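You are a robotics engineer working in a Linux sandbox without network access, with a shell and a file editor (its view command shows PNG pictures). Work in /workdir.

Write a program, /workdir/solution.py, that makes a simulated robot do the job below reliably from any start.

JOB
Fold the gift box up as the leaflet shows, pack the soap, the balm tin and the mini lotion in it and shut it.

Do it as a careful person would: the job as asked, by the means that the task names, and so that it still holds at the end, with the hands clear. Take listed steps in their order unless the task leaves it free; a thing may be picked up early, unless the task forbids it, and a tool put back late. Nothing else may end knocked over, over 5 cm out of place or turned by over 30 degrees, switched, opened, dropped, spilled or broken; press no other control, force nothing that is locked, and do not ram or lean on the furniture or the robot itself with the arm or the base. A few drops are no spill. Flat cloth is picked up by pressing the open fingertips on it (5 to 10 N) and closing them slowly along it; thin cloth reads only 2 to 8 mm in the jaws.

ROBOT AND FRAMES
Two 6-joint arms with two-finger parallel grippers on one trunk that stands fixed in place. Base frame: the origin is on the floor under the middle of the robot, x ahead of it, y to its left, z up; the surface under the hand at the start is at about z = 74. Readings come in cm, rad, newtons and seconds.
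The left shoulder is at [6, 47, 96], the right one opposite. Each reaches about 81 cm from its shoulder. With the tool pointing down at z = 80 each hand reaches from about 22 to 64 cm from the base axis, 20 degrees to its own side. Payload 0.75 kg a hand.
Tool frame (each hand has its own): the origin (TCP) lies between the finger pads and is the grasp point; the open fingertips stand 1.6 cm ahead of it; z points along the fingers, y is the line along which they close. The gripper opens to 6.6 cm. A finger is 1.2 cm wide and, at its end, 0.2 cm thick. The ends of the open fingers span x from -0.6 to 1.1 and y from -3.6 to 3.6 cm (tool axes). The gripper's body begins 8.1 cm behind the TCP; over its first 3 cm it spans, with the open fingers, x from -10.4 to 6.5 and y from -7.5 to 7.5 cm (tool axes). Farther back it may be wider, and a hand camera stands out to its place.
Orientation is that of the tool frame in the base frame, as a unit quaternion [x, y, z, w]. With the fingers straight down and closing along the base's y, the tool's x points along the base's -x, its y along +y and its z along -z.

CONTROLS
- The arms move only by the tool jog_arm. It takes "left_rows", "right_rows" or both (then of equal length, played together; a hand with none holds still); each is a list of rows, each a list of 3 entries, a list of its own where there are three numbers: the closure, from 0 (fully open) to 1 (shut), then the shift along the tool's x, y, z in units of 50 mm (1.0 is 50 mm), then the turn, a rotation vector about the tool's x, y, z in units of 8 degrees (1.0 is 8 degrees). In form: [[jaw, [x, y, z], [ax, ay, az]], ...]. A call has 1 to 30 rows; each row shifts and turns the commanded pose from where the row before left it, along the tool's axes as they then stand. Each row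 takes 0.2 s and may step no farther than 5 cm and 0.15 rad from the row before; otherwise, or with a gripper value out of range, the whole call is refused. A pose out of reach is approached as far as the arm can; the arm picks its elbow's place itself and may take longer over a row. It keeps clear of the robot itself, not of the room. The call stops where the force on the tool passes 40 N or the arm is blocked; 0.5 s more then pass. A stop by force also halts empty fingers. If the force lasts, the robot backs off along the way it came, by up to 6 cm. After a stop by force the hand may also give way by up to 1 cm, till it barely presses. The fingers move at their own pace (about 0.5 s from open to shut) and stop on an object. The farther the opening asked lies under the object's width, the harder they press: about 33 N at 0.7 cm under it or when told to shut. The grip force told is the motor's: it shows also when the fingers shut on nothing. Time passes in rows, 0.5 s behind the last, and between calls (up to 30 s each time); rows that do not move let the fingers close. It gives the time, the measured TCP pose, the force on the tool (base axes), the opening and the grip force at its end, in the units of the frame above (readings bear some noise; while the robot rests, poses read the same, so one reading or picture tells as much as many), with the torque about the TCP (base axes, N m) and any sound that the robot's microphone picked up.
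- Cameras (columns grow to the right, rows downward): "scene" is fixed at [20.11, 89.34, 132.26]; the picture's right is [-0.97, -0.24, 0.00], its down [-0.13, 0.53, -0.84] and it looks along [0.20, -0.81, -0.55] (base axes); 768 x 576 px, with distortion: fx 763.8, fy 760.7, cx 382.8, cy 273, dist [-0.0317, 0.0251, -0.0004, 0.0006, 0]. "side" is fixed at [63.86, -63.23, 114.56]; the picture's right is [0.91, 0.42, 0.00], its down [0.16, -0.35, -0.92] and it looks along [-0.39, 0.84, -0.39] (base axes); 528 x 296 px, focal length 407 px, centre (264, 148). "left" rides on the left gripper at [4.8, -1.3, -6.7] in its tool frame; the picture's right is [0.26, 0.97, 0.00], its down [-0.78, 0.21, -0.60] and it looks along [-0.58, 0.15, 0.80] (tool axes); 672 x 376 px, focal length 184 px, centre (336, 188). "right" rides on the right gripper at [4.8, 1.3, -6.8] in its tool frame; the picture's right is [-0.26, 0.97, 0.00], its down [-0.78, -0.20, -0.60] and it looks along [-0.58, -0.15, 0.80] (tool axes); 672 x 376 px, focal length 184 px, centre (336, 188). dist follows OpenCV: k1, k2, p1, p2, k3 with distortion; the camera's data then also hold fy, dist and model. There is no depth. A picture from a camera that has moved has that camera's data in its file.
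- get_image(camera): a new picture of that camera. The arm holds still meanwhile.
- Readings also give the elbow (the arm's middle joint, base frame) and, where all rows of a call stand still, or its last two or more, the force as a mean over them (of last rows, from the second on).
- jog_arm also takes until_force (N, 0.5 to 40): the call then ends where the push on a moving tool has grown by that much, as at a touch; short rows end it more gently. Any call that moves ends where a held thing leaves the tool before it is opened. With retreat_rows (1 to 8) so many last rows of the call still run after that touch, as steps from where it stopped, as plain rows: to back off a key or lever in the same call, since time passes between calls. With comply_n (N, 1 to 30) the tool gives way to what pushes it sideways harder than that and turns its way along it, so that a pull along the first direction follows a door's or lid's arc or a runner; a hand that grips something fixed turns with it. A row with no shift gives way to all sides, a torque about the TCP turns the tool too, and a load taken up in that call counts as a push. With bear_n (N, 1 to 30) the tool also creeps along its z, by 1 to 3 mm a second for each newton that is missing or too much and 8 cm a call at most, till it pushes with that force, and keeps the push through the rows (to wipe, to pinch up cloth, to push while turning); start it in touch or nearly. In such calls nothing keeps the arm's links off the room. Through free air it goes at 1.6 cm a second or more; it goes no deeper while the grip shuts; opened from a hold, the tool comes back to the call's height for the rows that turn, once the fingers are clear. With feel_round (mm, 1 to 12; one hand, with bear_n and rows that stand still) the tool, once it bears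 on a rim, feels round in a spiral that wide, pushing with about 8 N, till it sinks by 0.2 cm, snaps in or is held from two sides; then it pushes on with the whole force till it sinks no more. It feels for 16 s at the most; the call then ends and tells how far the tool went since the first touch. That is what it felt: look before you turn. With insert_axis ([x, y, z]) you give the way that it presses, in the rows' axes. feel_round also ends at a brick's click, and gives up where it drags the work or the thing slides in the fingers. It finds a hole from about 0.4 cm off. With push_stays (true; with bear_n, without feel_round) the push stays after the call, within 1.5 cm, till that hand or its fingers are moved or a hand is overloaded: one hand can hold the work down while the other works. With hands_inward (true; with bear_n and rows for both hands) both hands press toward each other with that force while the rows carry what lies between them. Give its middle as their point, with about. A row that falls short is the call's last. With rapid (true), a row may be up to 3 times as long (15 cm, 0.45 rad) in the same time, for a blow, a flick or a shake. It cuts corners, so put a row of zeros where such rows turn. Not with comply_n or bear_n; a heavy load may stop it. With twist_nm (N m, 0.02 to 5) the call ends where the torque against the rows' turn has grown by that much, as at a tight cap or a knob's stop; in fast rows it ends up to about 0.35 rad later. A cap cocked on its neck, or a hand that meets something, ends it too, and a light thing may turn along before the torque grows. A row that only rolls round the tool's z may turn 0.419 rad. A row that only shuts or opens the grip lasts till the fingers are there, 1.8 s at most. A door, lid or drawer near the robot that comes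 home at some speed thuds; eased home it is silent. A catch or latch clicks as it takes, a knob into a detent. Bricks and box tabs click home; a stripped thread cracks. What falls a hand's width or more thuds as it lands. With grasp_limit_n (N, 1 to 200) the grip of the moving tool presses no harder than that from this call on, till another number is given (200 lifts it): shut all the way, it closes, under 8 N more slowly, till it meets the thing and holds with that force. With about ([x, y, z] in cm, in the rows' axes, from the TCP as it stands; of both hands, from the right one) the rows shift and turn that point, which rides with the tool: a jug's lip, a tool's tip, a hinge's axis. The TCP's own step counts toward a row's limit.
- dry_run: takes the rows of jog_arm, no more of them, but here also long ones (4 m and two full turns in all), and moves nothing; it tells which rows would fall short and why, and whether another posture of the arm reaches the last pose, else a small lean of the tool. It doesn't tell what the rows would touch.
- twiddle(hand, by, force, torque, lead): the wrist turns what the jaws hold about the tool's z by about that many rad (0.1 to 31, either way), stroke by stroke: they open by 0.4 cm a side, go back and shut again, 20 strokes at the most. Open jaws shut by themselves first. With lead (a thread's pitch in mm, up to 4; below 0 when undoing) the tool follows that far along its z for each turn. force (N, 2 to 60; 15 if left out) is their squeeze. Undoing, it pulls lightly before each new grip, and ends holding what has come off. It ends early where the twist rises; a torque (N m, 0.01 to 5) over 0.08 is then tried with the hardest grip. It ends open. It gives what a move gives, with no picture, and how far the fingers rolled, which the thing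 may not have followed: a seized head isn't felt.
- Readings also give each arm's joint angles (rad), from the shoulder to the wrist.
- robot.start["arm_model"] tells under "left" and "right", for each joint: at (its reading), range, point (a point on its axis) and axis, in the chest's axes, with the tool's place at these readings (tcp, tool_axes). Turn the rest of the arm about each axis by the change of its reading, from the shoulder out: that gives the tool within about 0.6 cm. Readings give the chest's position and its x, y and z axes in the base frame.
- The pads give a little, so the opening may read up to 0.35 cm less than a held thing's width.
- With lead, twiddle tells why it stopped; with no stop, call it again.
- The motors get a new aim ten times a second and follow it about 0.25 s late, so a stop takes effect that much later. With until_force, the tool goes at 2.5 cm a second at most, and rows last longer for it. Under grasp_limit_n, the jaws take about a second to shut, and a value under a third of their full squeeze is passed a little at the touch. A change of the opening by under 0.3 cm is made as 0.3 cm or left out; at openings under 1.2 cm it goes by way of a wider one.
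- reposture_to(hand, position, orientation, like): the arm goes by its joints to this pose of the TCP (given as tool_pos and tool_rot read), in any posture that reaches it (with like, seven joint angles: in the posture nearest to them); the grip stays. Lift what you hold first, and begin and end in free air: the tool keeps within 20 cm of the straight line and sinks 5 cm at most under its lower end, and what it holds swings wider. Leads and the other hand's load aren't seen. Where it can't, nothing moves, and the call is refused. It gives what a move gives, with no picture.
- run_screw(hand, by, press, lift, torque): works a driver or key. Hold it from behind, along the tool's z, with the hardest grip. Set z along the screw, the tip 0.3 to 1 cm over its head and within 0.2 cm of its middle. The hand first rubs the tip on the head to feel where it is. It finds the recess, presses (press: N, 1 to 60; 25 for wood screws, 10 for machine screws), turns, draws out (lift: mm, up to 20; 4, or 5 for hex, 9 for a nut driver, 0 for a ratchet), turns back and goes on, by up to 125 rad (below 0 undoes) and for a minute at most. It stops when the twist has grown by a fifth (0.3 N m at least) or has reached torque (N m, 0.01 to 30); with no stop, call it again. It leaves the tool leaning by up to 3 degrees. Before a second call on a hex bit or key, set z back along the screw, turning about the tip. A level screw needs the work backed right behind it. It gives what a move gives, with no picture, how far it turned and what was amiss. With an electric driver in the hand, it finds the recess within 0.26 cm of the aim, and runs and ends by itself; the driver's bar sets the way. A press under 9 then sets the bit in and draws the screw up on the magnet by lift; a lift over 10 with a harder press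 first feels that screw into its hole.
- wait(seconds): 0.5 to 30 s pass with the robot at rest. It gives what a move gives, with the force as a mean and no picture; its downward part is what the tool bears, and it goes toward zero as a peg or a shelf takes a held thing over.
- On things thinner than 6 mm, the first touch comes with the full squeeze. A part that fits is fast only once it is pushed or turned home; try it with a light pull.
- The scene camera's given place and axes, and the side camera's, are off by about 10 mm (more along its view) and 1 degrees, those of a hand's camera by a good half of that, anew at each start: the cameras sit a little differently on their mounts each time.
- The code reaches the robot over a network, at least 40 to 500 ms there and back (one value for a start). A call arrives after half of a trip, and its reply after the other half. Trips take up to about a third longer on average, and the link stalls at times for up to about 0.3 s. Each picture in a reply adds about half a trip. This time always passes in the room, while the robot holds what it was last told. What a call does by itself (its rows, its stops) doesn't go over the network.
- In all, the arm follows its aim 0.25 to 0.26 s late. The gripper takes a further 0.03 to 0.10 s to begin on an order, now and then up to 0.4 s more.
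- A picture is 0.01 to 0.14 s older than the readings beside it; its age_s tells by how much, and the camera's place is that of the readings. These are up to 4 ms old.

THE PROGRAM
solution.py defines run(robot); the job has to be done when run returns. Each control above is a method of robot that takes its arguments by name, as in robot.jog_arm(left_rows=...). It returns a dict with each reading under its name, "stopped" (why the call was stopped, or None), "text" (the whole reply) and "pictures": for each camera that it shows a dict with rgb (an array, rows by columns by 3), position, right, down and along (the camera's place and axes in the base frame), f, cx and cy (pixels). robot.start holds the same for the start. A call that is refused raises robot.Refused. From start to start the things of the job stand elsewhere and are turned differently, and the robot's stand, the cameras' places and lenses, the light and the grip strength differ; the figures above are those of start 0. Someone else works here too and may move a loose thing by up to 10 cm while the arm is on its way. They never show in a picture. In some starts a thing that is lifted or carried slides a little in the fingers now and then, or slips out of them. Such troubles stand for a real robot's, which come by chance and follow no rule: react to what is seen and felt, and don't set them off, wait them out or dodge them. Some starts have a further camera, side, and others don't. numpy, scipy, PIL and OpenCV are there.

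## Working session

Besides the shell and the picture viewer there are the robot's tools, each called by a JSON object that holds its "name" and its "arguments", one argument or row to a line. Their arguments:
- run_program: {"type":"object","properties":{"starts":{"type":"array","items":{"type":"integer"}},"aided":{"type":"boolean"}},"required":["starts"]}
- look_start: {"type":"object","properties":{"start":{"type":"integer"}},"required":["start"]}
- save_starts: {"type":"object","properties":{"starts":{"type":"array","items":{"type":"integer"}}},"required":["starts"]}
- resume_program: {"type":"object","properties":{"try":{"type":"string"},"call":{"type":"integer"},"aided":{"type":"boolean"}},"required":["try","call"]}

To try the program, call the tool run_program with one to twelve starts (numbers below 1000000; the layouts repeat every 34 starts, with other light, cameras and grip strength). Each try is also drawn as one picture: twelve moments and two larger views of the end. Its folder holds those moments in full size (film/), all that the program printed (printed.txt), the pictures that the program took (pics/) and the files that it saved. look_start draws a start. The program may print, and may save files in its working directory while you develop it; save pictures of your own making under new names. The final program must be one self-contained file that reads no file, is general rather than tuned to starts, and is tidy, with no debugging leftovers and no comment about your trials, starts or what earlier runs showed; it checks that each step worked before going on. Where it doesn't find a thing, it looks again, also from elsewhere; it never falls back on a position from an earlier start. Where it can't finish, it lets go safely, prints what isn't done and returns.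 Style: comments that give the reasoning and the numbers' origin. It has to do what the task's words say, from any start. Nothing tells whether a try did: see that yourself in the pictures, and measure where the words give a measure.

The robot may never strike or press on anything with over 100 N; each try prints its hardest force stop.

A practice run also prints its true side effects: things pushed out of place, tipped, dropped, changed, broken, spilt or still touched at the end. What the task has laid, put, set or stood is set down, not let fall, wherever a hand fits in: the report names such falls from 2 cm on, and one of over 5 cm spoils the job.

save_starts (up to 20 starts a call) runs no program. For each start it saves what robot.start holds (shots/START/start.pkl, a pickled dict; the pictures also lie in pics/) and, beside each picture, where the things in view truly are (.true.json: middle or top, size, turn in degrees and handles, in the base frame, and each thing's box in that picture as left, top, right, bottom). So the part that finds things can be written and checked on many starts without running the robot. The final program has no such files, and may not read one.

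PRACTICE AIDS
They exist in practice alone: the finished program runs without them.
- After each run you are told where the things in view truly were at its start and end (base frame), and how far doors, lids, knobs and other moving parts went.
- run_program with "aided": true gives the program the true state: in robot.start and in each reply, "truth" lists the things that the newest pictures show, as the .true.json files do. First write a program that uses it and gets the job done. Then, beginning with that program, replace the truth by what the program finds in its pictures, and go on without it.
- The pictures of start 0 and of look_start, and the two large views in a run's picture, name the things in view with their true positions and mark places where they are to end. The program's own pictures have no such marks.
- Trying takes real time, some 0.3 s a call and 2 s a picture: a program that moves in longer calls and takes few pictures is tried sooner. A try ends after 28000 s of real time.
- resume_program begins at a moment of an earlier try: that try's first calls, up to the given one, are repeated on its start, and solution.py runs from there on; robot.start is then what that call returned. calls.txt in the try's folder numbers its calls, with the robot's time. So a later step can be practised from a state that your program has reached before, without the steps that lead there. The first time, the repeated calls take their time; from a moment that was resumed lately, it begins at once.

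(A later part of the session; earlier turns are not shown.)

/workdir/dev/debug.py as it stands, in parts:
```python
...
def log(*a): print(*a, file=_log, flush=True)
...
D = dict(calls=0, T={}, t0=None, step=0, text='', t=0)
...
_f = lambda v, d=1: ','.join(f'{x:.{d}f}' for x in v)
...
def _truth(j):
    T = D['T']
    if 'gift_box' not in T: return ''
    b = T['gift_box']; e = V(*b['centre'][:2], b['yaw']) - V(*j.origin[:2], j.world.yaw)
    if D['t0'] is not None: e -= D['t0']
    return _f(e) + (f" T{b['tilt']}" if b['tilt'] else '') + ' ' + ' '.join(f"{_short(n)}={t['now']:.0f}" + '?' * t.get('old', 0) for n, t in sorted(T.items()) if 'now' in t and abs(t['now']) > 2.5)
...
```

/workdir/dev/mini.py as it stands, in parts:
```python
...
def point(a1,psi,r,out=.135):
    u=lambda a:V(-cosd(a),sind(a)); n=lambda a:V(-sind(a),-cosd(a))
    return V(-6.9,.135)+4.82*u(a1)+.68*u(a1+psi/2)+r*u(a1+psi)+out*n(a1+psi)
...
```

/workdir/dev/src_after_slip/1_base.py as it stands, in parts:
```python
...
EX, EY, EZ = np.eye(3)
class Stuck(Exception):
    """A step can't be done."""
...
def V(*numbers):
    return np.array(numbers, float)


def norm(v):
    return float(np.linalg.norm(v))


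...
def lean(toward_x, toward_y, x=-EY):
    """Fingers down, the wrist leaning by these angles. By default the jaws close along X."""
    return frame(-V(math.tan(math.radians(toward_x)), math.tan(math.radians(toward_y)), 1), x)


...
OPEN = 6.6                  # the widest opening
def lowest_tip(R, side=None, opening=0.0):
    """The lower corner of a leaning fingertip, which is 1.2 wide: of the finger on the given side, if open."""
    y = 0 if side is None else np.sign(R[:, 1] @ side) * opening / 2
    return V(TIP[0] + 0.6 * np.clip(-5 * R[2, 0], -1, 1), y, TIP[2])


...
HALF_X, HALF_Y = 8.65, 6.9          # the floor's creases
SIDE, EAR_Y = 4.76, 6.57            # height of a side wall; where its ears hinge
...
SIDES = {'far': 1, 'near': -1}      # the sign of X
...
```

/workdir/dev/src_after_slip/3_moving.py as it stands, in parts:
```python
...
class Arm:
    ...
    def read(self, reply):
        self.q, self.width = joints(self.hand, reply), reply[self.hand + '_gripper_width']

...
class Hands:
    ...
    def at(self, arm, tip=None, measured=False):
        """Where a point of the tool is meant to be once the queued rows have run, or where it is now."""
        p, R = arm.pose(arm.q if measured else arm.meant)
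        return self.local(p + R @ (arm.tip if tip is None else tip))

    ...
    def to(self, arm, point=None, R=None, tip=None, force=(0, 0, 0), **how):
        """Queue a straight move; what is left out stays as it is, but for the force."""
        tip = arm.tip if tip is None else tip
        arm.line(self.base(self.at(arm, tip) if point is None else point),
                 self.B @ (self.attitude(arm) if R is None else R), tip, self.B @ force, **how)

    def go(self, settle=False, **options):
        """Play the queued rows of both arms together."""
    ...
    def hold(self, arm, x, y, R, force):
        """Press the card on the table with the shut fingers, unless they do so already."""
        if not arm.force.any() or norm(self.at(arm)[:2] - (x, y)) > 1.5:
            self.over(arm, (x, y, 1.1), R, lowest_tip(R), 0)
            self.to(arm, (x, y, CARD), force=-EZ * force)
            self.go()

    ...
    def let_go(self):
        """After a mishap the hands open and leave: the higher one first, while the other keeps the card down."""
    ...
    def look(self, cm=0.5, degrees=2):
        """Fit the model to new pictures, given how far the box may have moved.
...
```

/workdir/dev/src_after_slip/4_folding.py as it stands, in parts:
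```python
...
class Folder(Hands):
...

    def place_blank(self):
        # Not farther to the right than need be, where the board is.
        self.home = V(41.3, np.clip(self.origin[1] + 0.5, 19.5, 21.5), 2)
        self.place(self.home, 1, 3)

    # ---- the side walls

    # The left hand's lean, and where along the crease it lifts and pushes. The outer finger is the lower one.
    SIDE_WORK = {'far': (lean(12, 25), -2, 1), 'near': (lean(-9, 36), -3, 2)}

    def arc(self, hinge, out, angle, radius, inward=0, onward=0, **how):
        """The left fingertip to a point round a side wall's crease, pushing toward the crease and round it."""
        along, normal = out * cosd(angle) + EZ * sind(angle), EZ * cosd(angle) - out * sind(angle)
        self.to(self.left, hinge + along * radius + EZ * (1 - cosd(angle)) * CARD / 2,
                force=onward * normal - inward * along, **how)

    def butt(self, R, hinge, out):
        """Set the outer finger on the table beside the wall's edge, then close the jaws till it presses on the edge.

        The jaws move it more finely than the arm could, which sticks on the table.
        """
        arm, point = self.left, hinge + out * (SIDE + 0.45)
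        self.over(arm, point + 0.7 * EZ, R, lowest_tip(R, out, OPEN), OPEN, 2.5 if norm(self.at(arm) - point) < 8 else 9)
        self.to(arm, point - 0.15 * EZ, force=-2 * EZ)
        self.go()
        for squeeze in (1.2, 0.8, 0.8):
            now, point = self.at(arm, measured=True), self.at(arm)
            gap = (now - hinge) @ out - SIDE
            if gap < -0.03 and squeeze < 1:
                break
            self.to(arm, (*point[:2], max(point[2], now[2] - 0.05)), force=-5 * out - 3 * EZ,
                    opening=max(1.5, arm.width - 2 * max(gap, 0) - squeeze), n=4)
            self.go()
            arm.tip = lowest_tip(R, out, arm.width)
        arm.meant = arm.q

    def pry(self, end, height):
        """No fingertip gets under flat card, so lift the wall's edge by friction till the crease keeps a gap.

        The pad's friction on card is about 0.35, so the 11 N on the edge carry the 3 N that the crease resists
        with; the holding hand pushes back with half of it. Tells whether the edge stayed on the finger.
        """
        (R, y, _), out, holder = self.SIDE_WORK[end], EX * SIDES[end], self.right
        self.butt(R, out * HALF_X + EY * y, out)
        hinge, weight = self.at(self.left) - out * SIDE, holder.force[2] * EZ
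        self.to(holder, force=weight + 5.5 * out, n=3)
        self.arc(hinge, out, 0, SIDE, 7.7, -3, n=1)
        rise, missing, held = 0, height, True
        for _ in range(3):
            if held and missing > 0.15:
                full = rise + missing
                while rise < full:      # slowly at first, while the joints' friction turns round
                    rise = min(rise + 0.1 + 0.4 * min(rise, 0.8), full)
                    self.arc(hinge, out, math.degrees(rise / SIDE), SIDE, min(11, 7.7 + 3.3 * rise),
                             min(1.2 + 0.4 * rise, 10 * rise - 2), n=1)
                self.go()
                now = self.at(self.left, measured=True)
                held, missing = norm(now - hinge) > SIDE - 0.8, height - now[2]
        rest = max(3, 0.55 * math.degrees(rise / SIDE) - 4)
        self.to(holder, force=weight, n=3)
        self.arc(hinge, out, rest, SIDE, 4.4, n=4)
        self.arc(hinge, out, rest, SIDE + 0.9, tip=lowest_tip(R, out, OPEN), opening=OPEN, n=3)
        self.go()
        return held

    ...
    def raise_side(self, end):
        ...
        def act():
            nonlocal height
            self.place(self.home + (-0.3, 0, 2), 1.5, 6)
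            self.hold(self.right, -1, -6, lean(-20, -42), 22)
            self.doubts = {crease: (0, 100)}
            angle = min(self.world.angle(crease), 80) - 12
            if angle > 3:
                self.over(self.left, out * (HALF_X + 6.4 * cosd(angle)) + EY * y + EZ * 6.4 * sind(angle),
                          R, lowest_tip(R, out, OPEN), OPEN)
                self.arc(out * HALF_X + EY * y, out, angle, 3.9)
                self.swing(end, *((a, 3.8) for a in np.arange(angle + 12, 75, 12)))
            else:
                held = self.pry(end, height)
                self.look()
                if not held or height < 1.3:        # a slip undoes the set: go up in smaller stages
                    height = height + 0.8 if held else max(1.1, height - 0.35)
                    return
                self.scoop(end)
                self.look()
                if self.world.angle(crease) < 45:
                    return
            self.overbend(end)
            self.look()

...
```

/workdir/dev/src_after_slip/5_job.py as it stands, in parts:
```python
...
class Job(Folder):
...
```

View /workdir/start0/pics/000_scene.png

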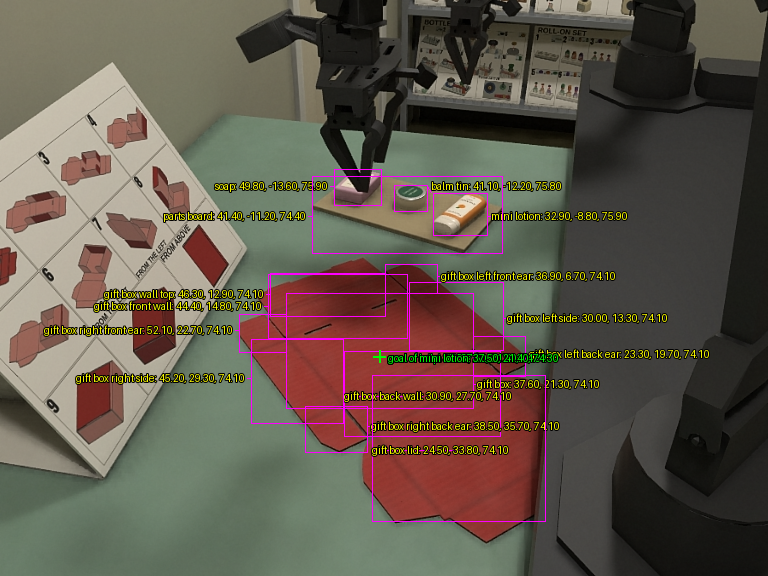

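```bash
cd /workdir; cat > dev/x_pry.py <<'E'


def _pry(self, end, R, y, push, back, top=1.15):
    """rise within the elastic range, then weaken the push till it slips"""
    out, holder = EX * SIDES[end], self.right
    self.butt(R, out * HALF_X + EY * y, out)
    hinge, weight = self.at(self.left) - out * SIDE, holder.force[2] * EZ
    self.to(holder, force=weight + back * out, n=3)
    self.arc(hinge, out, 0, SIDE, 0.7 * push, -3, n=1)
    rise = 0
    while rise < top:
        rise = min(rise + 0.1 + 0.4 * min(rise, 0.8), top)
        self.arc(hinge, out, math.degrees(rise / SIDE), SIDE, min(push, push * (0.7 + 0.3 * rise)), min(1.2 + 0.4 * rise, 10 * rise - 2), n=1)
    self.go()
    res = []
    for f in np.arange(push, 2, -1.5):
        if f < push:
            self.arc(hinge, out, math.degrees(rise / SIDE), SIDE, f, 1.6, n=2); self.go()
        now = self.at(self.left, measured=True)
        if norm(now - hinge) < SIDE - 0.55: break
        res.append(f"{f:.0f}:{now[2]:.2f}/{V(*D['last']['left_contact_force']) @ self.B @ out:.0f}")
    log('RES', push, back, ' '.join(res), '| hold', _f(V(*D['last']['right_contact_force']) @ self.B, 0), _truth(self))
    self.to(holder, force=weight, n=3)
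    self.arc(hinge, out, 3, SIDE, 4.4, n=4)
    self.arc(hinge, out, 3, SIDE + 0.9, tip=lowest_tip(R, out, OPEN), opening=OPEN, n=3)
    self.go()


def _rs(self):
    for lx, ly, y, push, back, w in [(-9, 36, -3, 11, 5.5, 22), (-9, 36, -3, 14, 7, 22), (-9, 36, -3, 14, 7, 22), (-9, 36, -3, 17, 9, 30), (-9, 36, -3, 17, 9, 30),
                                     (-3, 36, -3, 14, 7, 30), (-3, 36, -3, 14, 7, 30), (-15, 36, -3, 14, 7, 30), (-15, 36, -3, 14, 7, 30), (-9, 25, -2, 14, 7, 30), (-9, 25, -2, 14, 7, 30)]:
        try:
            self.hold(self.right, -1, -6, lean(-20, -42), w)
            self.to(self.right, force=-w * EZ); self.go()
            log('RES', lx, ly, y, w)
            _pry(self, 'near', lean(lx, ly), y, push, back)
            self.look()
        except Bumped as e:
            log('RES bumped', e); self.let_go()
    raise Stuck('test')
Job.raise_sides = _rs
E
ls runs/081_start200/*.pkl | grep /w; dev/mk runs/081_start200/w129.pkl dev/x_pry.py
```

```text
runs/081_start200/w0.pkl
runs/081_start200/w108.pkl
runs/081_start200/w129.pkl
runs/081_start200/w137.pkl
runs/081_start200/w145.pkl
runs/081_start200/w153.pkl
runs/081_start200/w161.pkl
runs/081_start200/w170.pkl
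runs/081_start200/w179.pkl
runs/081_start200/w187.pkl
runs/081_start200/w195.pkl
runs/081_start200/w204.pkl
runs/081_start200/w213.pkl
runs/081_start200/w40.pkl
runs/081_start200/w49.pkl
runs/081_start200/w58.pkl
runs/081_start200/w69.pkl
runs/081_start200/w78.pkl
runs/081_start200/w87.pkl
```

{"name": "resume_program", "arguments": {
  "try": "081_start200",
  "call": 129,
  "aided": true
}}

```text
start 200: the program ran to its end; ended at 384 s after 146 calls; force stops 0; side effects: none; picture: runs/082_start200/film.png
truly, at the start (base frame, cm): gift box middle [44.6, 9.9, 74.1], turned 2.0 degrees; soap middle [50.3, -11.8, 75.9], turned 10.0 degrees; gift box inside top [44.5, 10.0, 74.3], turned 2.0 degrees; balm tin middle [51.9, -20.5, 75.8], turned -6.0 degrees; mini lotion middle [51.4, -29.3, 75.9], turned 89.0 degrees; parts board middle [50.9, -20.5, 74.4], turned 4.0 degrees; gift box left side middle [33.5, 9.5, 74.1], turned to 0.0 degrees (shut 90.0, open 0.0); gift box left front ear middle [33.8, 0.0, 74.1], turned to -0.0 degrees (shut 90.0, open 0.0); gift box left back ear middle [33.2, 18.8, 74.1], turned to 0.0 degrees (shut 90.0, open 0.0); gift box inner wall middle [45.0, -4.9, 74.1], turned to 0.0 degrees (shut 90.0, open 0.0); gift box wall top middle [44.9, -2.2, 74.1], turned to -0.0 degrees (shut 90.0, open 0.0); gift box front wall middle [44.8, 0.5, 74.1], turned to -0.0 degrees (shut 90.0, open 0.0); gift box back wall middle [44.3, 19.2, 74.1], turned to -0.0 degrees (shut 90.0, open 0.0); gift box left lid wing middle [34.0, 28.0, 74.1], turned to 0.0 degrees (shut 90.0, open 0.0); gift box lid middle [44.0, 28.0, 74.1], turned to 0.0 degrees (shut 90.0, open 0.0); gift box right side middle [55.6, 10.2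, 74.1], turned to 0.0 degrees (shut 90.0, open 0.0)
truly, at the end (base frame, cm): gift box middle [41.6, 19.1, 74.2], turned 5.0 degrees; soap middle [50.3, -11.8, 75.9], turned 10.0 degrees; gift box inside top [41.6, 19.2, 74.3], turned 5.0 degrees; balm tin middle [51.9, -20.5, 75.8], turned -6.0 degrees; mini lotion middle [51.4, -29.3, 75.9], turned 89.0 degrees; gift box front wall middle [42.5, 9.8, 74.2], turned to 0.6 degrees (shut 90.0, open 0.0); gift box wall top middle [42.7, 7.1, 74.2], turned to -0.1 degrees (shut 90.0, open 0.0); gift box inner wall middle [43.0, 4.4, 74.2], turned to 0.1 degrees (shut 90.0, open 0.0); gift box right front ear middle [51.8, 10.5, 76.5], turned to -11.3 degrees (shut 90.0, open 0.0); gift box left front ear middle [31.5, 8.6, 74.2], turned to 0.3 degrees (shut 90.0, open 0.0); gift box right side middle [50.4, 19.9, 76.6], turned to 86.0 degrees (shut 90.0, open 0.0); gift box left side middle [30.6, 18.1, 74.2], turned to 0.4 degrees (shut 90.0, open 0.0); gift box left back ear middle [29.8, 27.3, 74.2], turned to 0.1 degrees (shut 90.0, open 0.0); gift box back wall middle [40.8, 28.4, 74.2], turned to -0.1 degrees (shut 90.0, open 0.0); gift box right back ear middle [50.1, 29.1, 76.5], turned to -11.3 degrees (shut 90.0, open 0.0); gift box left lid wing middle [30.0, 36.5, 74.2], turned to 0.4 degrees (shut 90.0, open 0.0)
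truly, parts that move: gift box left side turns from 90 (shut) to 0 (open) degrees: 0 at the start, 0 to 13.8 on the way, 0.4 at the end; gift box left front ear turns from 90 (shut) to 0 (open) degrees: -0 at the start, -0 to 0.3 on the way, 0.3 at the end; gift box left back ear turns from 90 (shut) to 0 (open) degrees: 0 at the start, 0 to 0.1 on the way, 0.1 at the end; gift box inner wall turns from 90 (shut) to 0 (open) degrees: 0 at the start, 0 to 0.3 on the way, 0.1 at the end; gift box wall top turns from 90 (shut) to 0 (open) degrees: -0 at the start, -0.2 to -0 on the way, -0.1 at the end; gift box front wall turns from 90 (shut) to 0 (open) degrees: -0 at the start, -0 to 0.7 on the way, 0.6 at the end; gift box back wall turns from 90 (shut) to 0 (open) degrees: -0 at the start, -0.3 to -0 on the way, -0.1 at the end; gift box left lid wing turns from 90 (shut) to 0 (open) degrees: 0 at the start, 0 to 0.5 on the way, 0.4 at the end
stopped at raise_sides test
```

```bash
cd /workdir; grep -E "RES|BUMP" $(dev/L)/log.txt | cut -c1-200
```

```text
RES -9 36 -3 22
RES 11 5.5 11:0.86/10 10:0.89/8 | hold 1,-4,24 -0.0,0.0,-0.1 fbe=-11 ffe=-11 fs=86
RES -9 36 -3 22
RES 14 7 14:1.04/12 12:1.01/12 11:1.00/9 10:1.05/9 8:1.02/8 | hold 6,-2,25 0.1,0.1,-0.2 fbe=-11 ffe=-11 fs=86
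RES -9 36 -3 22
RES 14 7 14:0.81/12 12:0.96/12 11:0.95/8 10:1.00/9 8:1.00/6 | hold 5,-0,25 0.0,0.0,0.3 fbe=-11 ffe=-11 fs=86
RES -9 36 -3 30
RES 17 9 17:1.03/15 16:1.01/12 14:1.04/10 12:1.10/9 11:1.09/9 10:1.06/9 | hold 7,-3,33 -0.0,0.0,-0.5 fbe=-11 ffe=-11 fs=86
RES -9 36 -3 30
RES 17 9 17:0.93/16 16:0.94/15 14:1.03/12 12:1.04/14 11:1.04/10 | hold 8,-1,32 0.0,0.1,-0.3 fbe=-11 ffe=-11 fs=86
RES -3 36 -3 30
RES 14 7 14:0.78/11 12:0.84/12 11:0.83/11 10:0.86/8 8:0.93/7 | hold 7,-2,33 -0.1,0.0,0.2 fbe=-11 ffe=-11 fs=86
RES -3 36 -3 30
RES 14 7 14:0.91/13 12:0.91/12 11:0.91/9 10:1.00/10 | hold 6,0,32 -0.0,0.0,0.3 fbe=-11 ffe=-11 fs=86
RES -15 36 -3 30
RES 14 7 14:1.02/10 12:1.16/11 | hold 8,-0,32 -0.1,0.1,0.4 fbe=-11 ffe=-11 fs=86
RES -15 36 -3 30
RES 14 7 14:1.05/11 12:1.06/11 11:1.02/8 10:1.04/9 | hold 7,-0,32 -0.0,0.1,-0.5 fbe=-11 ffe=-11 fs=86
RES -9 25 -2 30
RES 14 7 14:0.78/14 12:0.88/13 | hold 6,-0,32 -0.1,0.1,-0.3 fbe=-11 ffe=-11 fs=86
RES -9 25 -2 30
RES 14 7 14:0.79/14 12:0.96/12 11:0.98/11 | hold 6,-1,32 -0.0,-0.0,-0.2 fbe=-11 ffe=-11 fs=86
```

```bash
cd /workdir; W=260 dev/ls runs/081_start206 "near side" fold_ears | head -50; grep -h "hold<\|pry<" runs/081*/log.txt | grep -o " r [^|]*" | awk '{print $6}' | awk -F, '{printf "%d\n", sqrt($1*$1+$2*$2+$3*$3)}' | sort -n | uniq -c | tr '\n' ' '
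```

```text
-- #81 t=140 try: the near side does not stay folded
#84 butt<pry l -13.6,-3.2,0.0 e 0.3,-0.2,0.2 F -2,4,9 | 0.0,0.1,-1.1  
#85 butt<pry l -13.9,-3.1,0.1 e -0.0,-0.1,0.1 F -6,-2,-3 w5.21 | 0.1,0.1,-1.1  
#86 pry<act2 l -10.6,-2.4,2.2 e 2.3,0.8,0.4 F -0,-0,-2 w5.09 r -1.1,-6.1,0.1 e -0.5,0.3,-0.2 F 3,-2,26 w0.00 | 0.1,0.1,-1.1  
#87 pry<act2 l -13.7,-2.9,1.0 e 0.4,0.2,0.1 F 2,-2,-3 r -1.0,-6.1,0.1 e -0.4,0.4,-0.2 F -3,0,25 w0.00 | 0.1,0.1,-1.1  
#89 LOOK SLSLSL at 40.4,22.3,5.9  | 0.0,0.0,-0.9 fs=86
-- #89 t=153 try: the near side does not stay folded
#92 butt<pry l -13.8,-2.7,-0.0 e 0.0,0.3,0.1 F -8,20,29 | 0.0,0.0,-0.9  
#93 butt<pry l -14.2,-2.8,-0.1 e -0.4,0.2,0.0 F -1,0,3 w5.62 | 0.0,0.0,-0.9 stopped in row 2 (left hand): the force on the tool passed its limit at 48 N (the readings are from after the stop); the commanded pose is now the measured one  BUMPED stopped in row 2
#94 let_go<raise_side l -13.9,-3.0,0.1 e 0.3,-0.2,0.1 F 0,-0,-2 | 0.0,0.0,-0.9  
#95 let_go<raise_side l -11.5,-0.9,20.3 e 0.2,-0.4,0.3 F -1,-0,-2 | 0.0,0.0,-0.9  
#96 let_go<raise_side r -0.8,-5.9,1.1 e 0.3,0.2,1.0 F 4,5,-2 w1.48 | -0.2,0.0,-0.9  
#97 let_go<raise_side r -2.7,-8.8,13.6 e 0.1,0.0,1.6 F -1,0,-2 w2.58 | -0.2,0.0,-0.9  
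#101 LOOK SLSLSL at 40.3,22.3,5.6  | -0.1,-0.0,-0.6 fs=86
-- #101 t=173 try: the near side does not stay folded
#104 hold<act2 r -1.2,-6.1,0.0 e -0.2,-0.1,-0.2 F -4,-6,26 w0.00 | 0.0,0.1,-0.6  
#107 butt<pry l -13.7,-3.2,-0.0 e 0.2,-0.2,0.1 F -3,4,10 | 0.0,0.1,-0.6  
#108 butt<pry l -14.0,-3.3,-0.1 e -0.2,-0.3,-0.0 F -6,1,1 w5.02 | 0.0,0.1,-0.6  
#109 pry<act2 l -13.0,-3.3,1.1 e 0.0,0.0,-0.2 F -11,-0,-5 w5.09 r -1.0,-6.2,0.0 e -0.0,-0.2,-0.2 F 5,-2,24 w0.00 | 0.0,0.1,-0.6  
#110 pry<act2 l -12.9,-3.3,1.4 e 0.0,0.1,-0.2 F -10,-1,-5 w5.09 | 0.0,0.1,-0.6  
#111 pry<act2 l -13.7,-3.3,1.1 e 0.4,0.1,0.5 F 0,-1,-2 w4.94 r -0.5,-6.3,0.3 e 0.5,-0.3,0.0 F 2,2,-1 w0.00 | 0.4,-0.0,-1.6 stopped in row 2 (right hand): the force on the tool passed its limit at 40 N (the readings are from after the stop); the commanded pose 
#112 let_go<raise_side l -13.8,-3.3,1.1 e -0.0,-0.0,-0.0 F -2,1,1 | 0.4,-0.0,-1.6  
#113 let_go<raise_side l -11.1,-0.7,19.2 e 0.0,0.2,-0.8 F 0,0,-1 | 0.4,-0.0,-1.6  
#114 let_go<raise_side r -0.8,-6.4,0.5 e -0.2,-0.1,0.2 F 5,6,-2 w1.48 | -0.1,-0.2,-1.6  
#115 let_go<raise_side r -3.1,-9.2,11.9 e -1.1,-0.1,-0.1 F -0,1,-3 w2.62 | -0.5,-0.3,-2.6  
#119 LOOK SLSLSL at 39.8,22.0,3.4  | 0.0,-0.0,-0.4 ns=4
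-- #119 t=206 try: the near side does not stay folded
#122 hold<act2 r -1.2,-6.0,0.1 e -0.2,-0.0,-0.2 F -3,-7,25 w0.00 | 0.0,0.1,-0.4  
#125 butt<pry l -13.8,-2.9,-0.0 e 0.0,0.1,0.1 F -5,7,13 | 0.0,0.1,-0.4  
#126 butt<pry l -14.0,-3.0,-0.2 e -0.2,0.0,-0.1 F -8,1,1 w4.64 | 0.1,0.1,-0.4  
#127 pry<act2 l -12.9,-3.0,1.0 e -0.0,-0.0,-0.3 F -10,1,-4 w4.71 r -1.1,-6.0,0.1 e -0.1,-0.0,-0.1 F 2,-4,23 w0.00 | 0.2,0.1,-0.4  
#128 pry<act2 l -12.8,-3.0,1.5 e 0.0,-0.0,-0.1 F -10,-1,-3 w4.67 | 0.2,0.1,-0.4  
#129 pry<act2 l -13.5,-3.0,0.8 e 0.5,-0.0,0.2 F 1,-2,-3 r -0.9,-6.0,0.1 e 0.1,-0.0,-0.2 F -5,-7,25 w0.00 | 0.3,0.1,-0.4  
#131 LOOK SLSLSL at 40.2,22.2,3.3  | -0.0,-0.1,-0.3 ns=6
#134 butt<scoop l -13.9,2.1,0.0 e -0.0,0.1,0.2 F -8,12,20 | -0.0,-0.1,-0.3  
#135 butt<scoop l -14.0,2.1,-0.1 e -0.2,0.1,-0.1 F -7,2,-3 w4.60 | 0.3,-0.1,-1.3  
#136 scoop<act2 l -10.3,1.7,3.5 e -0.3,-0.3,0.0 F -6,2,-0 w4.52 | 0.5,-0.2,-2.3  
#138 LOOK Sl!Sl!Sl! at 40.7,22.1,2.0  | -0.1,-0.1,-1.0 ns=63
#139 overbend<act2 l -5.7,1.9,2.6 e -0.1,-0.1,-0.1 F -8,3,12 w4.52 | -0.1,-0.1,-1.0  
#141 overbend<act2 l -9.7,1.5,9.0 e -0.2,-0.0,-0.0 F 1,0,-2 w4.45 | 0.1,-0.1,-1.0  
#143 LOOK Sl!SLSL at 41.0,21.9,1.7 OFF nfe+11 nbe+8 | -0.2,0.1,-0.7 ns=86
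== #143 t=266 fold_ears
      1 3       1 14       1 15       1 16       3 17       2 18       2 19       5 20       7 21      17 22      17 23      25 24      18 25      23 26       1 27       2 28       2 31       1 32 
```

```bash
cd /workdir; python3 - <<'E'
s=open('dev/x_pry.py').read()
i=s.index('def _rs')
s=s[:i]+'''def _rs(self):
    for end, lx, ly, y, push, back, w in [('far', 12, 25, -2, 11, 5.5, 22), ('far', 12, 25, -4.5, 11, 5.5, 22), ('far', 12, 25, -4.5, 14, 7, 25), ('far', 12, 25, -4.5, 14, 7, 25), ('far', 12, 25, -5.3, 14, 7, 25),('far', 12, 25, -5.3, 14, 7, 25),
                                     ('far', 12, 25, -4.5, 15, 9, 25), ('near', -9, 36, -4.5, 15, 7.5, 25), ('near', -9, 36, -4.5, 15, 7.5, 25), ('near', -9, 36, -3, 15, 7.5, 25), ('near', -9, 36, -3, 15, 7.5, 25)]:
        try:
            self.hold(self.right, -1, -6, lean(-20, -42), w)
            self.to(self.right, force=-w * EZ); self.go()
            log('RES', end, lx, ly, y, w)
            _pry(self, end, lean(lx, ly), y, push, back)
            self.look()
        except Bumped as e:
            log('RES bumped', e); self.let_go()
    raise Stuck('test')
Job.raise_sides = _rs
'''
open('dev/x_pry.py','w').write(s)
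E
dev/mk runs/081_start200/w58.pkl dev/x_pry.py
```

```text
(no output)
```

{"name": "resume_program", "arguments": {
  "try": "081_start200",
  "call": 58,
  "aided": true
}}

```text
start 200: the program ran to its end; ended at 273 s after 169 calls; force stops 0; side effects: none; picture: runs/083_start200/film.png
truly, at the start (base frame, cm): gift box middle [44.6, 9.9, 74.1], turned 2.0 degrees; soap middle [50.3, -11.8, 75.9], turned 10.0 degrees; gift box inside top [44.5, 10.0, 74.3], turned 2.0 degrees; balm tin middle [51.9, -20.5, 75.8], turned -6.0 degrees; mini lotion middle [51.4, -29.3, 75.9], turned 89.0 degrees; parts board middle [50.9, -20.5, 74.4], turned 4.0 degrees; gift box left side middle [33.5, 9.5, 74.1], turned to 0.0 degrees (shut 90.0, open 0.0); gift box left front ear middle [33.8, 0.0, 74.1], turned to -0.0 degrees (shut 90.0, open 0.0); gift box left back ear middle [33.2, 18.8, 74.1], turned to 0.0 degrees (shut 90.0, open 0.0); gift box inner wall middle [45.0, -4.9, 74.1], turned to 0.0 degrees (shut 90.0, open 0.0); gift box wall top middle [44.9, -2.2, 74.1], turned to -0.0 degrees (shut 90.0, open 0.0); gift box front wall middle [44.8, 0.5, 74.1], turned to -0.0 degrees (shut 90.0, open 0.0); gift box back wall middle [44.3, 19.2, 74.1], turned to -0.0 degrees (shut 90.0, open 0.0); gift box left lid wing middle [34.0, 28.0, 74.1], turned to 0.0 degrees (shut 90.0, open 0.0); gift box lid middle [44.0, 28.0, 74.1], turned to 0.0 degrees (shut 90.0, open 0.0); gift box right side middle [55.6, 10.2, 74.1], turned to 0.0 degrees (shut 90.0, open 0.0)
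truly, at the end (base frame, cm): gift box middle [40.8, 19.5, 74.2], turned 10.0 degrees; soap middle [50.3, -11.8, 75.9], turned 10.0 degrees; gift box inside top [40.7, 19.7, 74.3], turned 10.0 degrees; balm tin middle [51.9, -20.5, 75.8], turned -6.0 degrees; mini lotion middle [51.4, -29.3, 75.9], turned 89.0 degrees; gift box front wall middle [42.4, 10.3, 74.2], turned to 0.3 degrees (shut 90.0, open 0.0); gift box wall top middle [42.9, 7.6, 74.2], turned to -0.0 degrees (shut 90.0, open 0.0); gift box inner wall middle [43.4, 5.0, 74.2], turned to 0.1 degrees (shut 90.0, open 0.0); gift box left front ear middle [31.6, 8.2, 74.2], turned to 0.2 degrees (shut 90.0, open 0.0); gift box left side middle [29.9, 17.5, 74.2], turned to 0.0 degrees (shut 90.0, open 0.0); gift box right front ear middle [53.3, 12.1, 74.4], turned to 0.0 degrees (shut 90.0, open 0.0); gift box right side middle [51.6, 21.5, 74.4], turned to 6.3 degrees (shut 90.0, open 0.0); gift box left back ear middle [28.2, 26.7, 74.2], turned to 0.1 degrees (shut 90.0, open 0.0); gift box back wall middle [39.1, 28.7, 74.2], turned to -0.0 degrees (shut 90.0, open 0.0); gift box right back ear middle [50.0, 30.6, 74.4], turned to 0.0 degrees (shut 90.0, open 0.0); gift box left lid wing middle [27.7, 35.9, 74.2], turned to 0.4 degrees (shut 90.0, open 0.0)
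truly, parts that move: gift box left side turns from 90 (shut) to 0 (open) degrees: 0 at the start, 0 to 13.4 on the way, 0 at the end; gift box left front ear turns from 90 (shut) to 0 (open) degrees: -0 at the start, -0 to 0.2 on the way, 0.2 at the end; gift box left back ear turns from 90 (shut) to 0 (open) degrees: 0 at the start, 0 to 0.1 on the way, 0.1 at the end; gift box inner wall turns from 90 (shut) to 0 (open) degrees: 0 at the start, 0 to 0.3 on the way, 0.1 at the end; gift box wall top turns from 90 (shut) to 0 (open) degrees: -0 at the start, -0.2 to -0 on the way, -0 at the end; gift box front wall turns from 90 (shut) to 0 (open) degrees: -0 at the start, -0 to 0.3 on the way, 0.3 at the end; gift box back wall turns from 90 (shut) to 0 (open) degrees: -0 at the start, -0.2 to -0 on the way, -0 at the end; gift box left lid wing turns from 90 (shut) to 0 (open) degrees: 0 at the start, 0 to 0.5 on the way, 0.4 at the end
stopped at raise_sides test
```

```bash
cd /workdir; grep -E "RES|BUMP|LOOK" $(dev/L)/log.txt | cut -c1-170
```

```text
RES far 12 25 -2 22
RES 11 5.5 11:0.58/16 10:0.56/14 8:0.59/14 6:0.59/10 5:0.58/7 4:0.64/7 | hold -9,-4,24 -0.7,0.3,3.2 fs=8
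#75 LOOK SLSLSL at 41.4,19.5,6.0   | -0.1,0.1,-0.0 
RES far 12 25 -4.5 22
RES 11 5.5 11:0.92/15 10:1.03/12 8:0.98/13 6:0.96/12 | hold -7,-1,21 -0.3,0.3,1.0 
#88 LOOK SLSLSL at 41.2,19.6,7.2   | -0.1,0.1,-0.2 
RES far 12 25 -4.5 25
RES 14 7 14:1.01/19 12:1.00/20 11:0.97/16 10:0.97/11 8:1.05/9 6:0.94/12 | hold -5,5,23 -0.4,0.1,1.8 
#103 LOOK SLSLSL at 40.9,19.7,8.5   | -0.1,0.0,0.5 
RES far 12 25 -4.5 25
RES 14 7 14:1.05/18 12:1.10/16 11:1.17/17 10:1.23/15 8:1.17/10 | hold -7,4,24 -0.3,0.1,0.5 
#117 LOOK SLSLSL at 40.8,19.7,9.2   | -0.1,0.0,-0.2 
RES far 12 25 -5.3 25
RES 14 7 14:1.05/18 12:1.16/19 11:1.09/13 10:1.15/14 8:1.09/14 | hold -8,1,24 -0.4,0.1,0.8 
#131 LOOK SLSLSL at 40.6,19.8,10.2   | -0.1,0.1,-0.2 
RES far 12 25 -5.3 25
RES 14 7 14:1.22/16 12:1.33/15 11:1.37/13 10:1.30/12 8:1.26/6 | hold -7,-0,25 -0.4,0.2,1.8 fs=3
#147 LOOK SLSLSL at 40.4,19.8,11.5   | -0.2,0.1,0.5 
RES far 12 25 -4.5 25
RES 15 9 15:0.96/18 14:1.16/18 12:1.13/13 10:1.13/15 9:1.23/13 8:1.23/11 6:1.17/10 4:1.17/7 3:1.16/5 | hold -11,0,25 -0.4,0.1,1.5 fs=18
#164 LOOK SLSLSL at 40.1,19.9,12.9  OFF fs-6 | -0.1,0.0,0.1 fs=6
RES near -9 36 -4.5 25
RES 15 7.5 15:0.88/13 14:0.90/12 12:0.90/10 10:0.98/11 9:0.91/8 8:0.92/9 6:0.94/6 | hold 8,2,26 0.2,-0.1,-0.9 fs=6
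#180 LOOK SLSLSL at 40.5,19.8,12.1  OFF fs-6 | -0.2,0.1,-0.1 fs=6
RES near -9 36 -4.5 25
RES 15 7.5 15:0.96/10 14:1.03/11 12:0.98/10 10:1.00/9 9:1.04/8 8:1.15/6 | hold 5,-0,27 -0.1,0.1,-0.1 fs=6
#195 LOOK Sl!SLSl! at 40.5,19.7,12.1  OFF fs-6 | -0.1,0.1,-0.1 fs=6
RES near -9 36 -3 25
RES 15 7.5 15:0.91/11 14:0.98/13 12:1.04/9 10:1.03/10 | hold 6,-1,27 0.1,-0.1,-1.1 fs=6
#208 LOOK SLSLSL at 40.8,19.6,11.4  OFF fs-6 | -0.2,0.0,-0.4 fs=6
RES near -9 36 -3 25
RES 15 7.5 15:0.95/11 14:1.00/10 12:1.02/12 10:0.98/8 9:1.02/8 8:1.03/8 | hold 4,-3,28 0.0,0.0,-0.4 fs=6
#223 LOOK SLSLSL at 40.9,19.6,11.1  OFF fs-6 | -0.1,0.1,-0.1 fs=6
```

```bash
cd /workdir; python3 - <<'E'
p='src/4_folding.py'; s=open(p).read()
s=s.replace("""    # The left hand's lean, and where along the crease it lifts and pushes. The outer finger is the lower one.
    SIDE_WORK = {'far': (lean(12, 25), -2, 1), 'near': (lean(-9, 36), -3, 2)}
""","""    # The left hand's lean, and where along the crease it lifts and pushes. The outer finger is the lower one.
    # It lifts nearly in line with the holding hand, or the card would turn about that.
    SIDE_WORK = {'far': (lean(12, 25), -4.5, 1), 'near': (lean(-9, 36), -4.5, 2)}
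""")
s=s.replace("""            now, point = self.at(arm, measured=True), self.at(arm)
            gap = (now - hinge) @ out - SIDE
            if gap < -0.03 and squeeze < 1:
                break
            self.to(arm, (*point[:2], max(point[2], now[2] - 0.05)), force=-5 * out - 3 * EZ,
                    opening=max(1.5, arm.width - 2 * max(gap, 0) - squeeze), n=4)
            self.go()
            arm.tip = lowest_tip(R, out, arm.width)
        arm.meant = arm.q
""","""            arm.meant = arm.q       # along the fingers the arm is stiff: it must not be asked to go on
            gap = (self.at(arm) - hinge) @ out - SIDE
            if gap < -0.03 and squeeze < 1:
                break
            self.to(arm, self.at(arm) - 0.05 * EZ, R, force=-5 * out - 3 * EZ,
                    opening=max(1.5, arm.width - 2 * max(gap, 0) - squeeze), n=4)
            self.go()
            arm.tip = lowest_tip(R, out, arm.width)
        arm.meant = arm.q
""")
s=s.replace("""so the 11 N on the edge carry""","""so the 15 N on the edge carry""")
s=s.replace("force=weight + 5.5 * out, n=3)","force=weight + 8 * out, n=3)").replace("self.arc(hinge, out, 0, SIDE, 7.7, -3, n=1)","self.arc(hinge, out, 0, SIDE, 10.5, -3, n=1)").replace("min(11, 7.7 + 3.3 * rise)","min(15, 10.5 + 4.5 * rise)")
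s=s.replace("self.hold(self.right, -1, -6, lean(-20, -42), 22)","self.hold(self.right, -1, -6, lean(-20, -42), 24)")
open(p,'w').write(s)
E
W=250 dev/ls runs/081_start207 "== .*crease_front" | head -90
```

```text
== #142 t=319 crease_front
-- #142 t=319 try: the front wall does not stay folded
#147 pinch<act2 l -8.8,-0.3,2.0 e 0.1,-0.3,0.1 F -1,0,1 w0.19 | -0.3,-0.1,0.2  
#148 slide<act2 l -8.8,-0.2,2.0 e 0.1,-0.2,0.1 F -1,0,3 w0.19 | -0.3,0.1,0.0  
#151 hold<act2 r 5.4,-15.4,0.1 e -0.1,-0.1,-0.2 F -3,-4,18 w0.00 | -0.3,-0.0,0.0  
#152 swing<act2 l -9.0,-5.7,7.2 e -0.1,1.0,-0.0 F -5,10,3 w0.21 | -0.2,-3.9,1.0 T65 fw=61 wt=3  
#154 swing<act2 l -9.1,-1.8,5.3 e -0.2,0.6,-0.3 F 2,-2,-3 w0.21 | -0.4,-0.7,1.0 T28 fw=22 iw=3  
#155 act2<crease_front r 5.5,-17.9,11.0 e 0.0,0.1,0.0 F 5,5,-2 w0.00 | -0.4,-0.8,1.0 T27 fw=27  
#156 swing<act2 l -9.0,-0.1,2.0 e -0.1,-0.1,0.1 F -1,0,5 w0.27 | -0.3,-0.3,-1.0 fw=27  
#157 act2<crease_front l -8.9,-0.1,2.0 e 0.0,-0.1,0.1 F -1,-1,6 w0.19 r -6.0,-28.8,14.4 e 0.3,0.5,0.4 F 4,4,-1 w0.00 | -0.3,-0.2,-1.0 fw=27  
#158 slide<act2 l -8.8,-0.0,2.0 e 0.1,-0.0,0.1 F -0,3,4 w0.19 | -0.1,0.1,0.0 fw=27  
#159 act2<crease_front l -9.3,0.2,8.8 e -0.4,0.2,-0.2 F 1,-1,-2 w3.30 | -0.1,-0.0,0.0 fw=27  
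#161 LOOK SLSLSL at 38.3,12.6,12.7 fw=27  | 0.1,-0.2,0.3 fw=27 ns=85
== #161 t=368 roll_front
-- #161 t=368 try: the front wall does not lock
#164 hold<roll_strip l -0.5,4.5,0.2 e -0.0,0.2,-0.1 F -4,6,24 w0.00 | 0.1,-0.2,0.3 fw=27  
#168 roll_strip<act2 r -3.1,-5.0,1.9 e -0.6,-0.1,0.1 F -5,-1,5 w2.80 | 0.2,-0.3,0.3 iw=62 wt=97  
#169 seat_tabs<act2 r -3.0,-6.6,2.5 e -0.5,-0.0,0.1 F 1,4,-1 w1.25 | 0.2,-0.4,1.3 wt=72  
#170 seat_tabs<act2 r -3.0,-6.6,2.4 e -0.5,-0.1,0.0 F 1,2,-0 w1.23 | 0.2,-0.4,1.3 wt=71  
#173 seat_tabs<act2 l 6.3,-6.3,5.2 e -0.0,-0.2,0.1 F -0,1,19 w0.00 | 0.3,-0.2,0.3 T1 iw=107 wt=70  
#174 seat_tabs<act2 l 6.3,-6.4,5.2 e -0.0,-0.2,0.1 F -5,6,25 w0.00 | 0.3,-0.2,0.3 T1 iw=107 wt=70  
#175 seat_tabs<act2 l 6.3,-6.4,5.2 e 0.0,-0.2,0.1 F 1,-1,35 w0.00 | 0.3,-0.2,1.3 T1 iw=107 wt=70  
#176 seat_tabs<act2 l 9.9,0.0,10.1 e 0.9,0.0,0.1 F 5,-6,-2 w0.00 | 0.3,-0.3,0.3 iw=109 wt=69  
#177 seat_tabs<act2 r -6.0,-6.7,8.6 e -0.5,-0.1,-0.4 F 0,0,-3 w2.62 | -2.0,-2.3,-1.7 T11 iw=79 wt=67  
#181 let_go<look l 0.4,11.8,25.0 e -0.0,0.1,0.0 F -1,0,1 | -2.0,-2.3,-1.7 T11 iw=79 wt=66  
#182 let_go<look l 0.4,11.8,25.0 e -0.0,0.1,0.0 F 1,0,0 | -2.0,-2.3,-1.7 T11 iw=79 wt=66  
#183 let_go<look r -6.3,-6.8,8.6 e -0.3,-0.1,-0.2 F 1,3,-1 w4.14 | -2.5,-1.2,-3.7 fw=52 iw=63 wt=52  
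#184 let_go<look r -9.3,-6.8,12.6 e -0.5,-0.1,-0.3 F 3,5,-1 w4.14 | -2.5,-1.2,-3.7 fw=52 iw=63 wt=52  
#188 LOOK Sl!Sl!s!l!SLSLSL at 35.8,11.7,8.6 iw=60 fw=53  | 0.0,-0.2,0.4 fw=52? iw=63 wt=52?
-- #188 t=423 try: the front wall does not lock
-- #188 t=423 try: the box does not stay in place
#192 pinch<act2 l -8.9,-0.8,2.9 e -0.1,0.2,-0.2 F -0,3,1 w0.19 | -0.3,-0.4,-0.6 fw=51 iw=63 wt=52  
#193 slide<act2 l -8.3,-0.9,3.3 e 0.6,0.1,0.2 F -1,4,0 w0.19 | 0.4,-0.2,0.0 T1 fw=51 iw=63 wt=52  
#194 act2<stand_box l -8.5,-0.2,9.4 e 0.3,-0.1,0.4 F 0,1,-2 w2.59 | 0.4,-0.2,0.0 fw=51 iw=63 wt=52  
#197 LOOK SLSLSL at 38.8,12.4,12.3 iw=60 fw=53  | 0.1,-0.1,0.7 fw=51? iw=63 wt=52?
#200 hold<roll_strip l -0.6,4.4,0.1 e -0.1,0.1,-0.2 F -3,5,23 w0.00 | 0.1,-0.2,0.7 fw=51 iw=63 wt=52  
#203 roll_strip<act2 r -2.8,-5.6,1.2 e -0.3,-0.7,-0.6 F -3,-2,0 w2.85 | 0.2,-0.2,0.7 wt=74  
#204 seat_tabs<act2 r -3.0,-6.8,1.5 e -0.5,-0.2,-0.9 F -0,0,1 w1.34 | 0.3,-0.6,0.7 iw=104 wt=70 stopped in row 3 (left hand): the force on the tool passed its limit at 40 N (the readings are from after the stop); the commanded pose is now the measure
#205 let_go<roll_front r -2.9,-6.3,2.0 e 0.1,0.5,0.5 F -0,-0,-0 w2.88 | 0.2,-0.5,-0.3 iw=86 wt=69  
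#206 let_go<roll_front r -5.6,-5.6,12.7 e -0.4,0.8,0.7 F -0,-1,-1 w2.86 | 0.1,-0.8,-1.3 fw=51 iw=62 wt=51  
#207 let_go<roll_front l -0.6,4.0,0.4 e 0.2,-0.2,0.2 F -0,-0,-2 w1.50 | 0.1,-0.8,-1.3 fw=51 iw=62 wt=51  
#208 let_go<roll_front l -0.7,6.7,20.2 e -0.1,-0.0,0.2 F 1,-0,-2 w2.61 | -0.2,-0.9,-0.3 fw=51 iw=62 wt=51  
#212 LOOK SLSLSL at 38.6,11.6,11.4 iw=60 fw=55  | -0.0,-0.1,0.6 fw=51? iw=62 wt=51?
-- #212 t=469 try: the front wall does not lock
#215 hold<roll_strip l -0.6,4.4,0.1 e -0.1,0.1,-0.2 F -4,3,22 w0.00 | 0.1,-0.2,0.6 fw=51 iw=62 wt=51  
#218 roll_strip<act2 r -2.7,-6.0,0.9 e -0.2,-1.0,-0.9 F -3,0,2 w2.88 | 0.2,-0.3,0.6 iw=106 wt=70  
#219 seat_tabs<act2 r -2.7,-6.9,1.3 e -0.2,-0.3,-1.1 F 5,10,-7 w0.83 | 0.2,-0.5,0.6 iw=110 wt=70  
#220 seat_tabs<act2 r -2.8,-7.0,1.2 e -0.3,-0.4,-1.2 F 6,9,-7 w0.86 | 0.2,-0.6,0.6 iw=110 wt=70  
#223 seat_tabs<act2 l 5.9,-5.3,2.8 e -0.4,0.9,-2.3 F -2,2,1 w0.00 | 0.3,-0.8,-0.4 T1 iw=110 wt=70  
#224 seat_tabs<act2 l 5.5,-4.9,1.9 e -0.8,1.3,-3.2 F 0,-1,3 w0.00 | 0.3,-0.8,-0.4 T2 iw=109 wt=71  
#225 seat_tabs<act2 l 5.0,-4.6,1.2 e -1.3,1.5,-3.9 F -3,3,8 w0.00 | 0.3,-0.7,-0.4 T2 iw=109 wt=71  
#226 seat_tabs<act2 l 8.9,-0.1,10.1 e -0.1,-0.1,0.1 F 5,-6,-1 w0.00 | 0.3,-0.7,-0.4 T2 iw=109 wt=71  
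#227 seat_tabs<act2 r -5.6,-7.3,8.0 e -0.1,-0.7,-1.0 F 0,-0,-3 w2.56 | 0.4,-0.9,0.6 iw=108 wt=70  
#230 LOOK SLSLSL at 38.7,10.8,11.0 iw=40 fw=54 OFF fw-36 wt-17 iw-68 | 0.3,-0.1,1.0 iw=108 wt=70
-- #230 t=509 try: the front wall does not lock
#233 hold<roll_strip l -0.4,4.5,0.2 e 0.1,0.2,-0.1 F -2,4,23 w0.00 | 0.3,-0.1,1.0 iw=108 wt=70  
#237 roll_strip<act2 r -2.7,-5.6,1.2 e -0.2,-0.7,-0.6 F -4,-0,1 w2.85 | 0.3,-0.2,1.0 wt=74  
#238 seat_tabs<act2 r -2.8,-6.8,1.6 e -0.3,-0.2,-0.8 F -3,-4,0 w1.34 | 0.3,-0.5,1.0 iw=105 wt=70 stopped in row 3 (left hand): the force on the tool passed its limit at 40 N (the readings are from after the stop); the commanded pose is now the measur
#239 let_go<roll_front r -2.9,-6.4,1.8 e -0.1,0.4,0.3 F -0,1,-1 w2.82 | 0.3,-0.5,1.0 iw=89 wt=70  
#240 let_go<roll_front r -5.4,-6.0,12.3 e -0.4,0.3,0.3 F -1,-0,-2 w2.80 | 0.2,-0.7,-0.0 fw=52 iw=63 wt=51  
#241 let_go<roll_front l -0.2,3.9,0.5 e 0.2,-0.3,0.2 F 1,-1,-0 w1.50 | 0.2,-0.7,-0.0 fw=52 iw=63 wt=51  
#242 let_go<roll_front l -0.9,6.6,19.6 e -0.7,-0.2,-0.4 F 0,1,-2 w2.59 | -0.0,-0.8,-0.0 fw=52 iw=63 wt=51  
#246 LOOK SLSLSL at 38.6,10.2,11.0 iw=57 fw=55 OFF iw-5 | 0.0,-0.2,0.0 fw=52? iw=63 wt=51?
STOPPED roll_front Stuck('the front wall does not lock') ['run:2113', 'roll_front:1430', '_repeat:2080', 'repeat:1033']
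#247 let_go<run l 0.7,12.3,25.9 e 0.0,-0.1,0.1 F -0,-0,1 | 0.0,-0.2,0.0 fw=52? iw=63 wt=51?  
#248 let_go<run l 0.6,12.4,25.8 e 0.0,-0.0,0.0 F 1,-1,2 | 0.0,-0.2,0.0 fw=52? iw=63 wt=51?  
#249 let_go<run r -12.7,-30.3,24.5 e -0.0,-0.1,-0.0 F -0,-0,0 w4.35 | 0.0,-0.2,0.0 fw=52? iw=63 wt=51?  
#250 let_go<run r -12.7,-30.3,24.5 e -0.0,-0.1,-0.0 F -0,-0,0 w4.35 | 0.0,-0.2,0.0 fw=52? iw=63 wt=51?  
```

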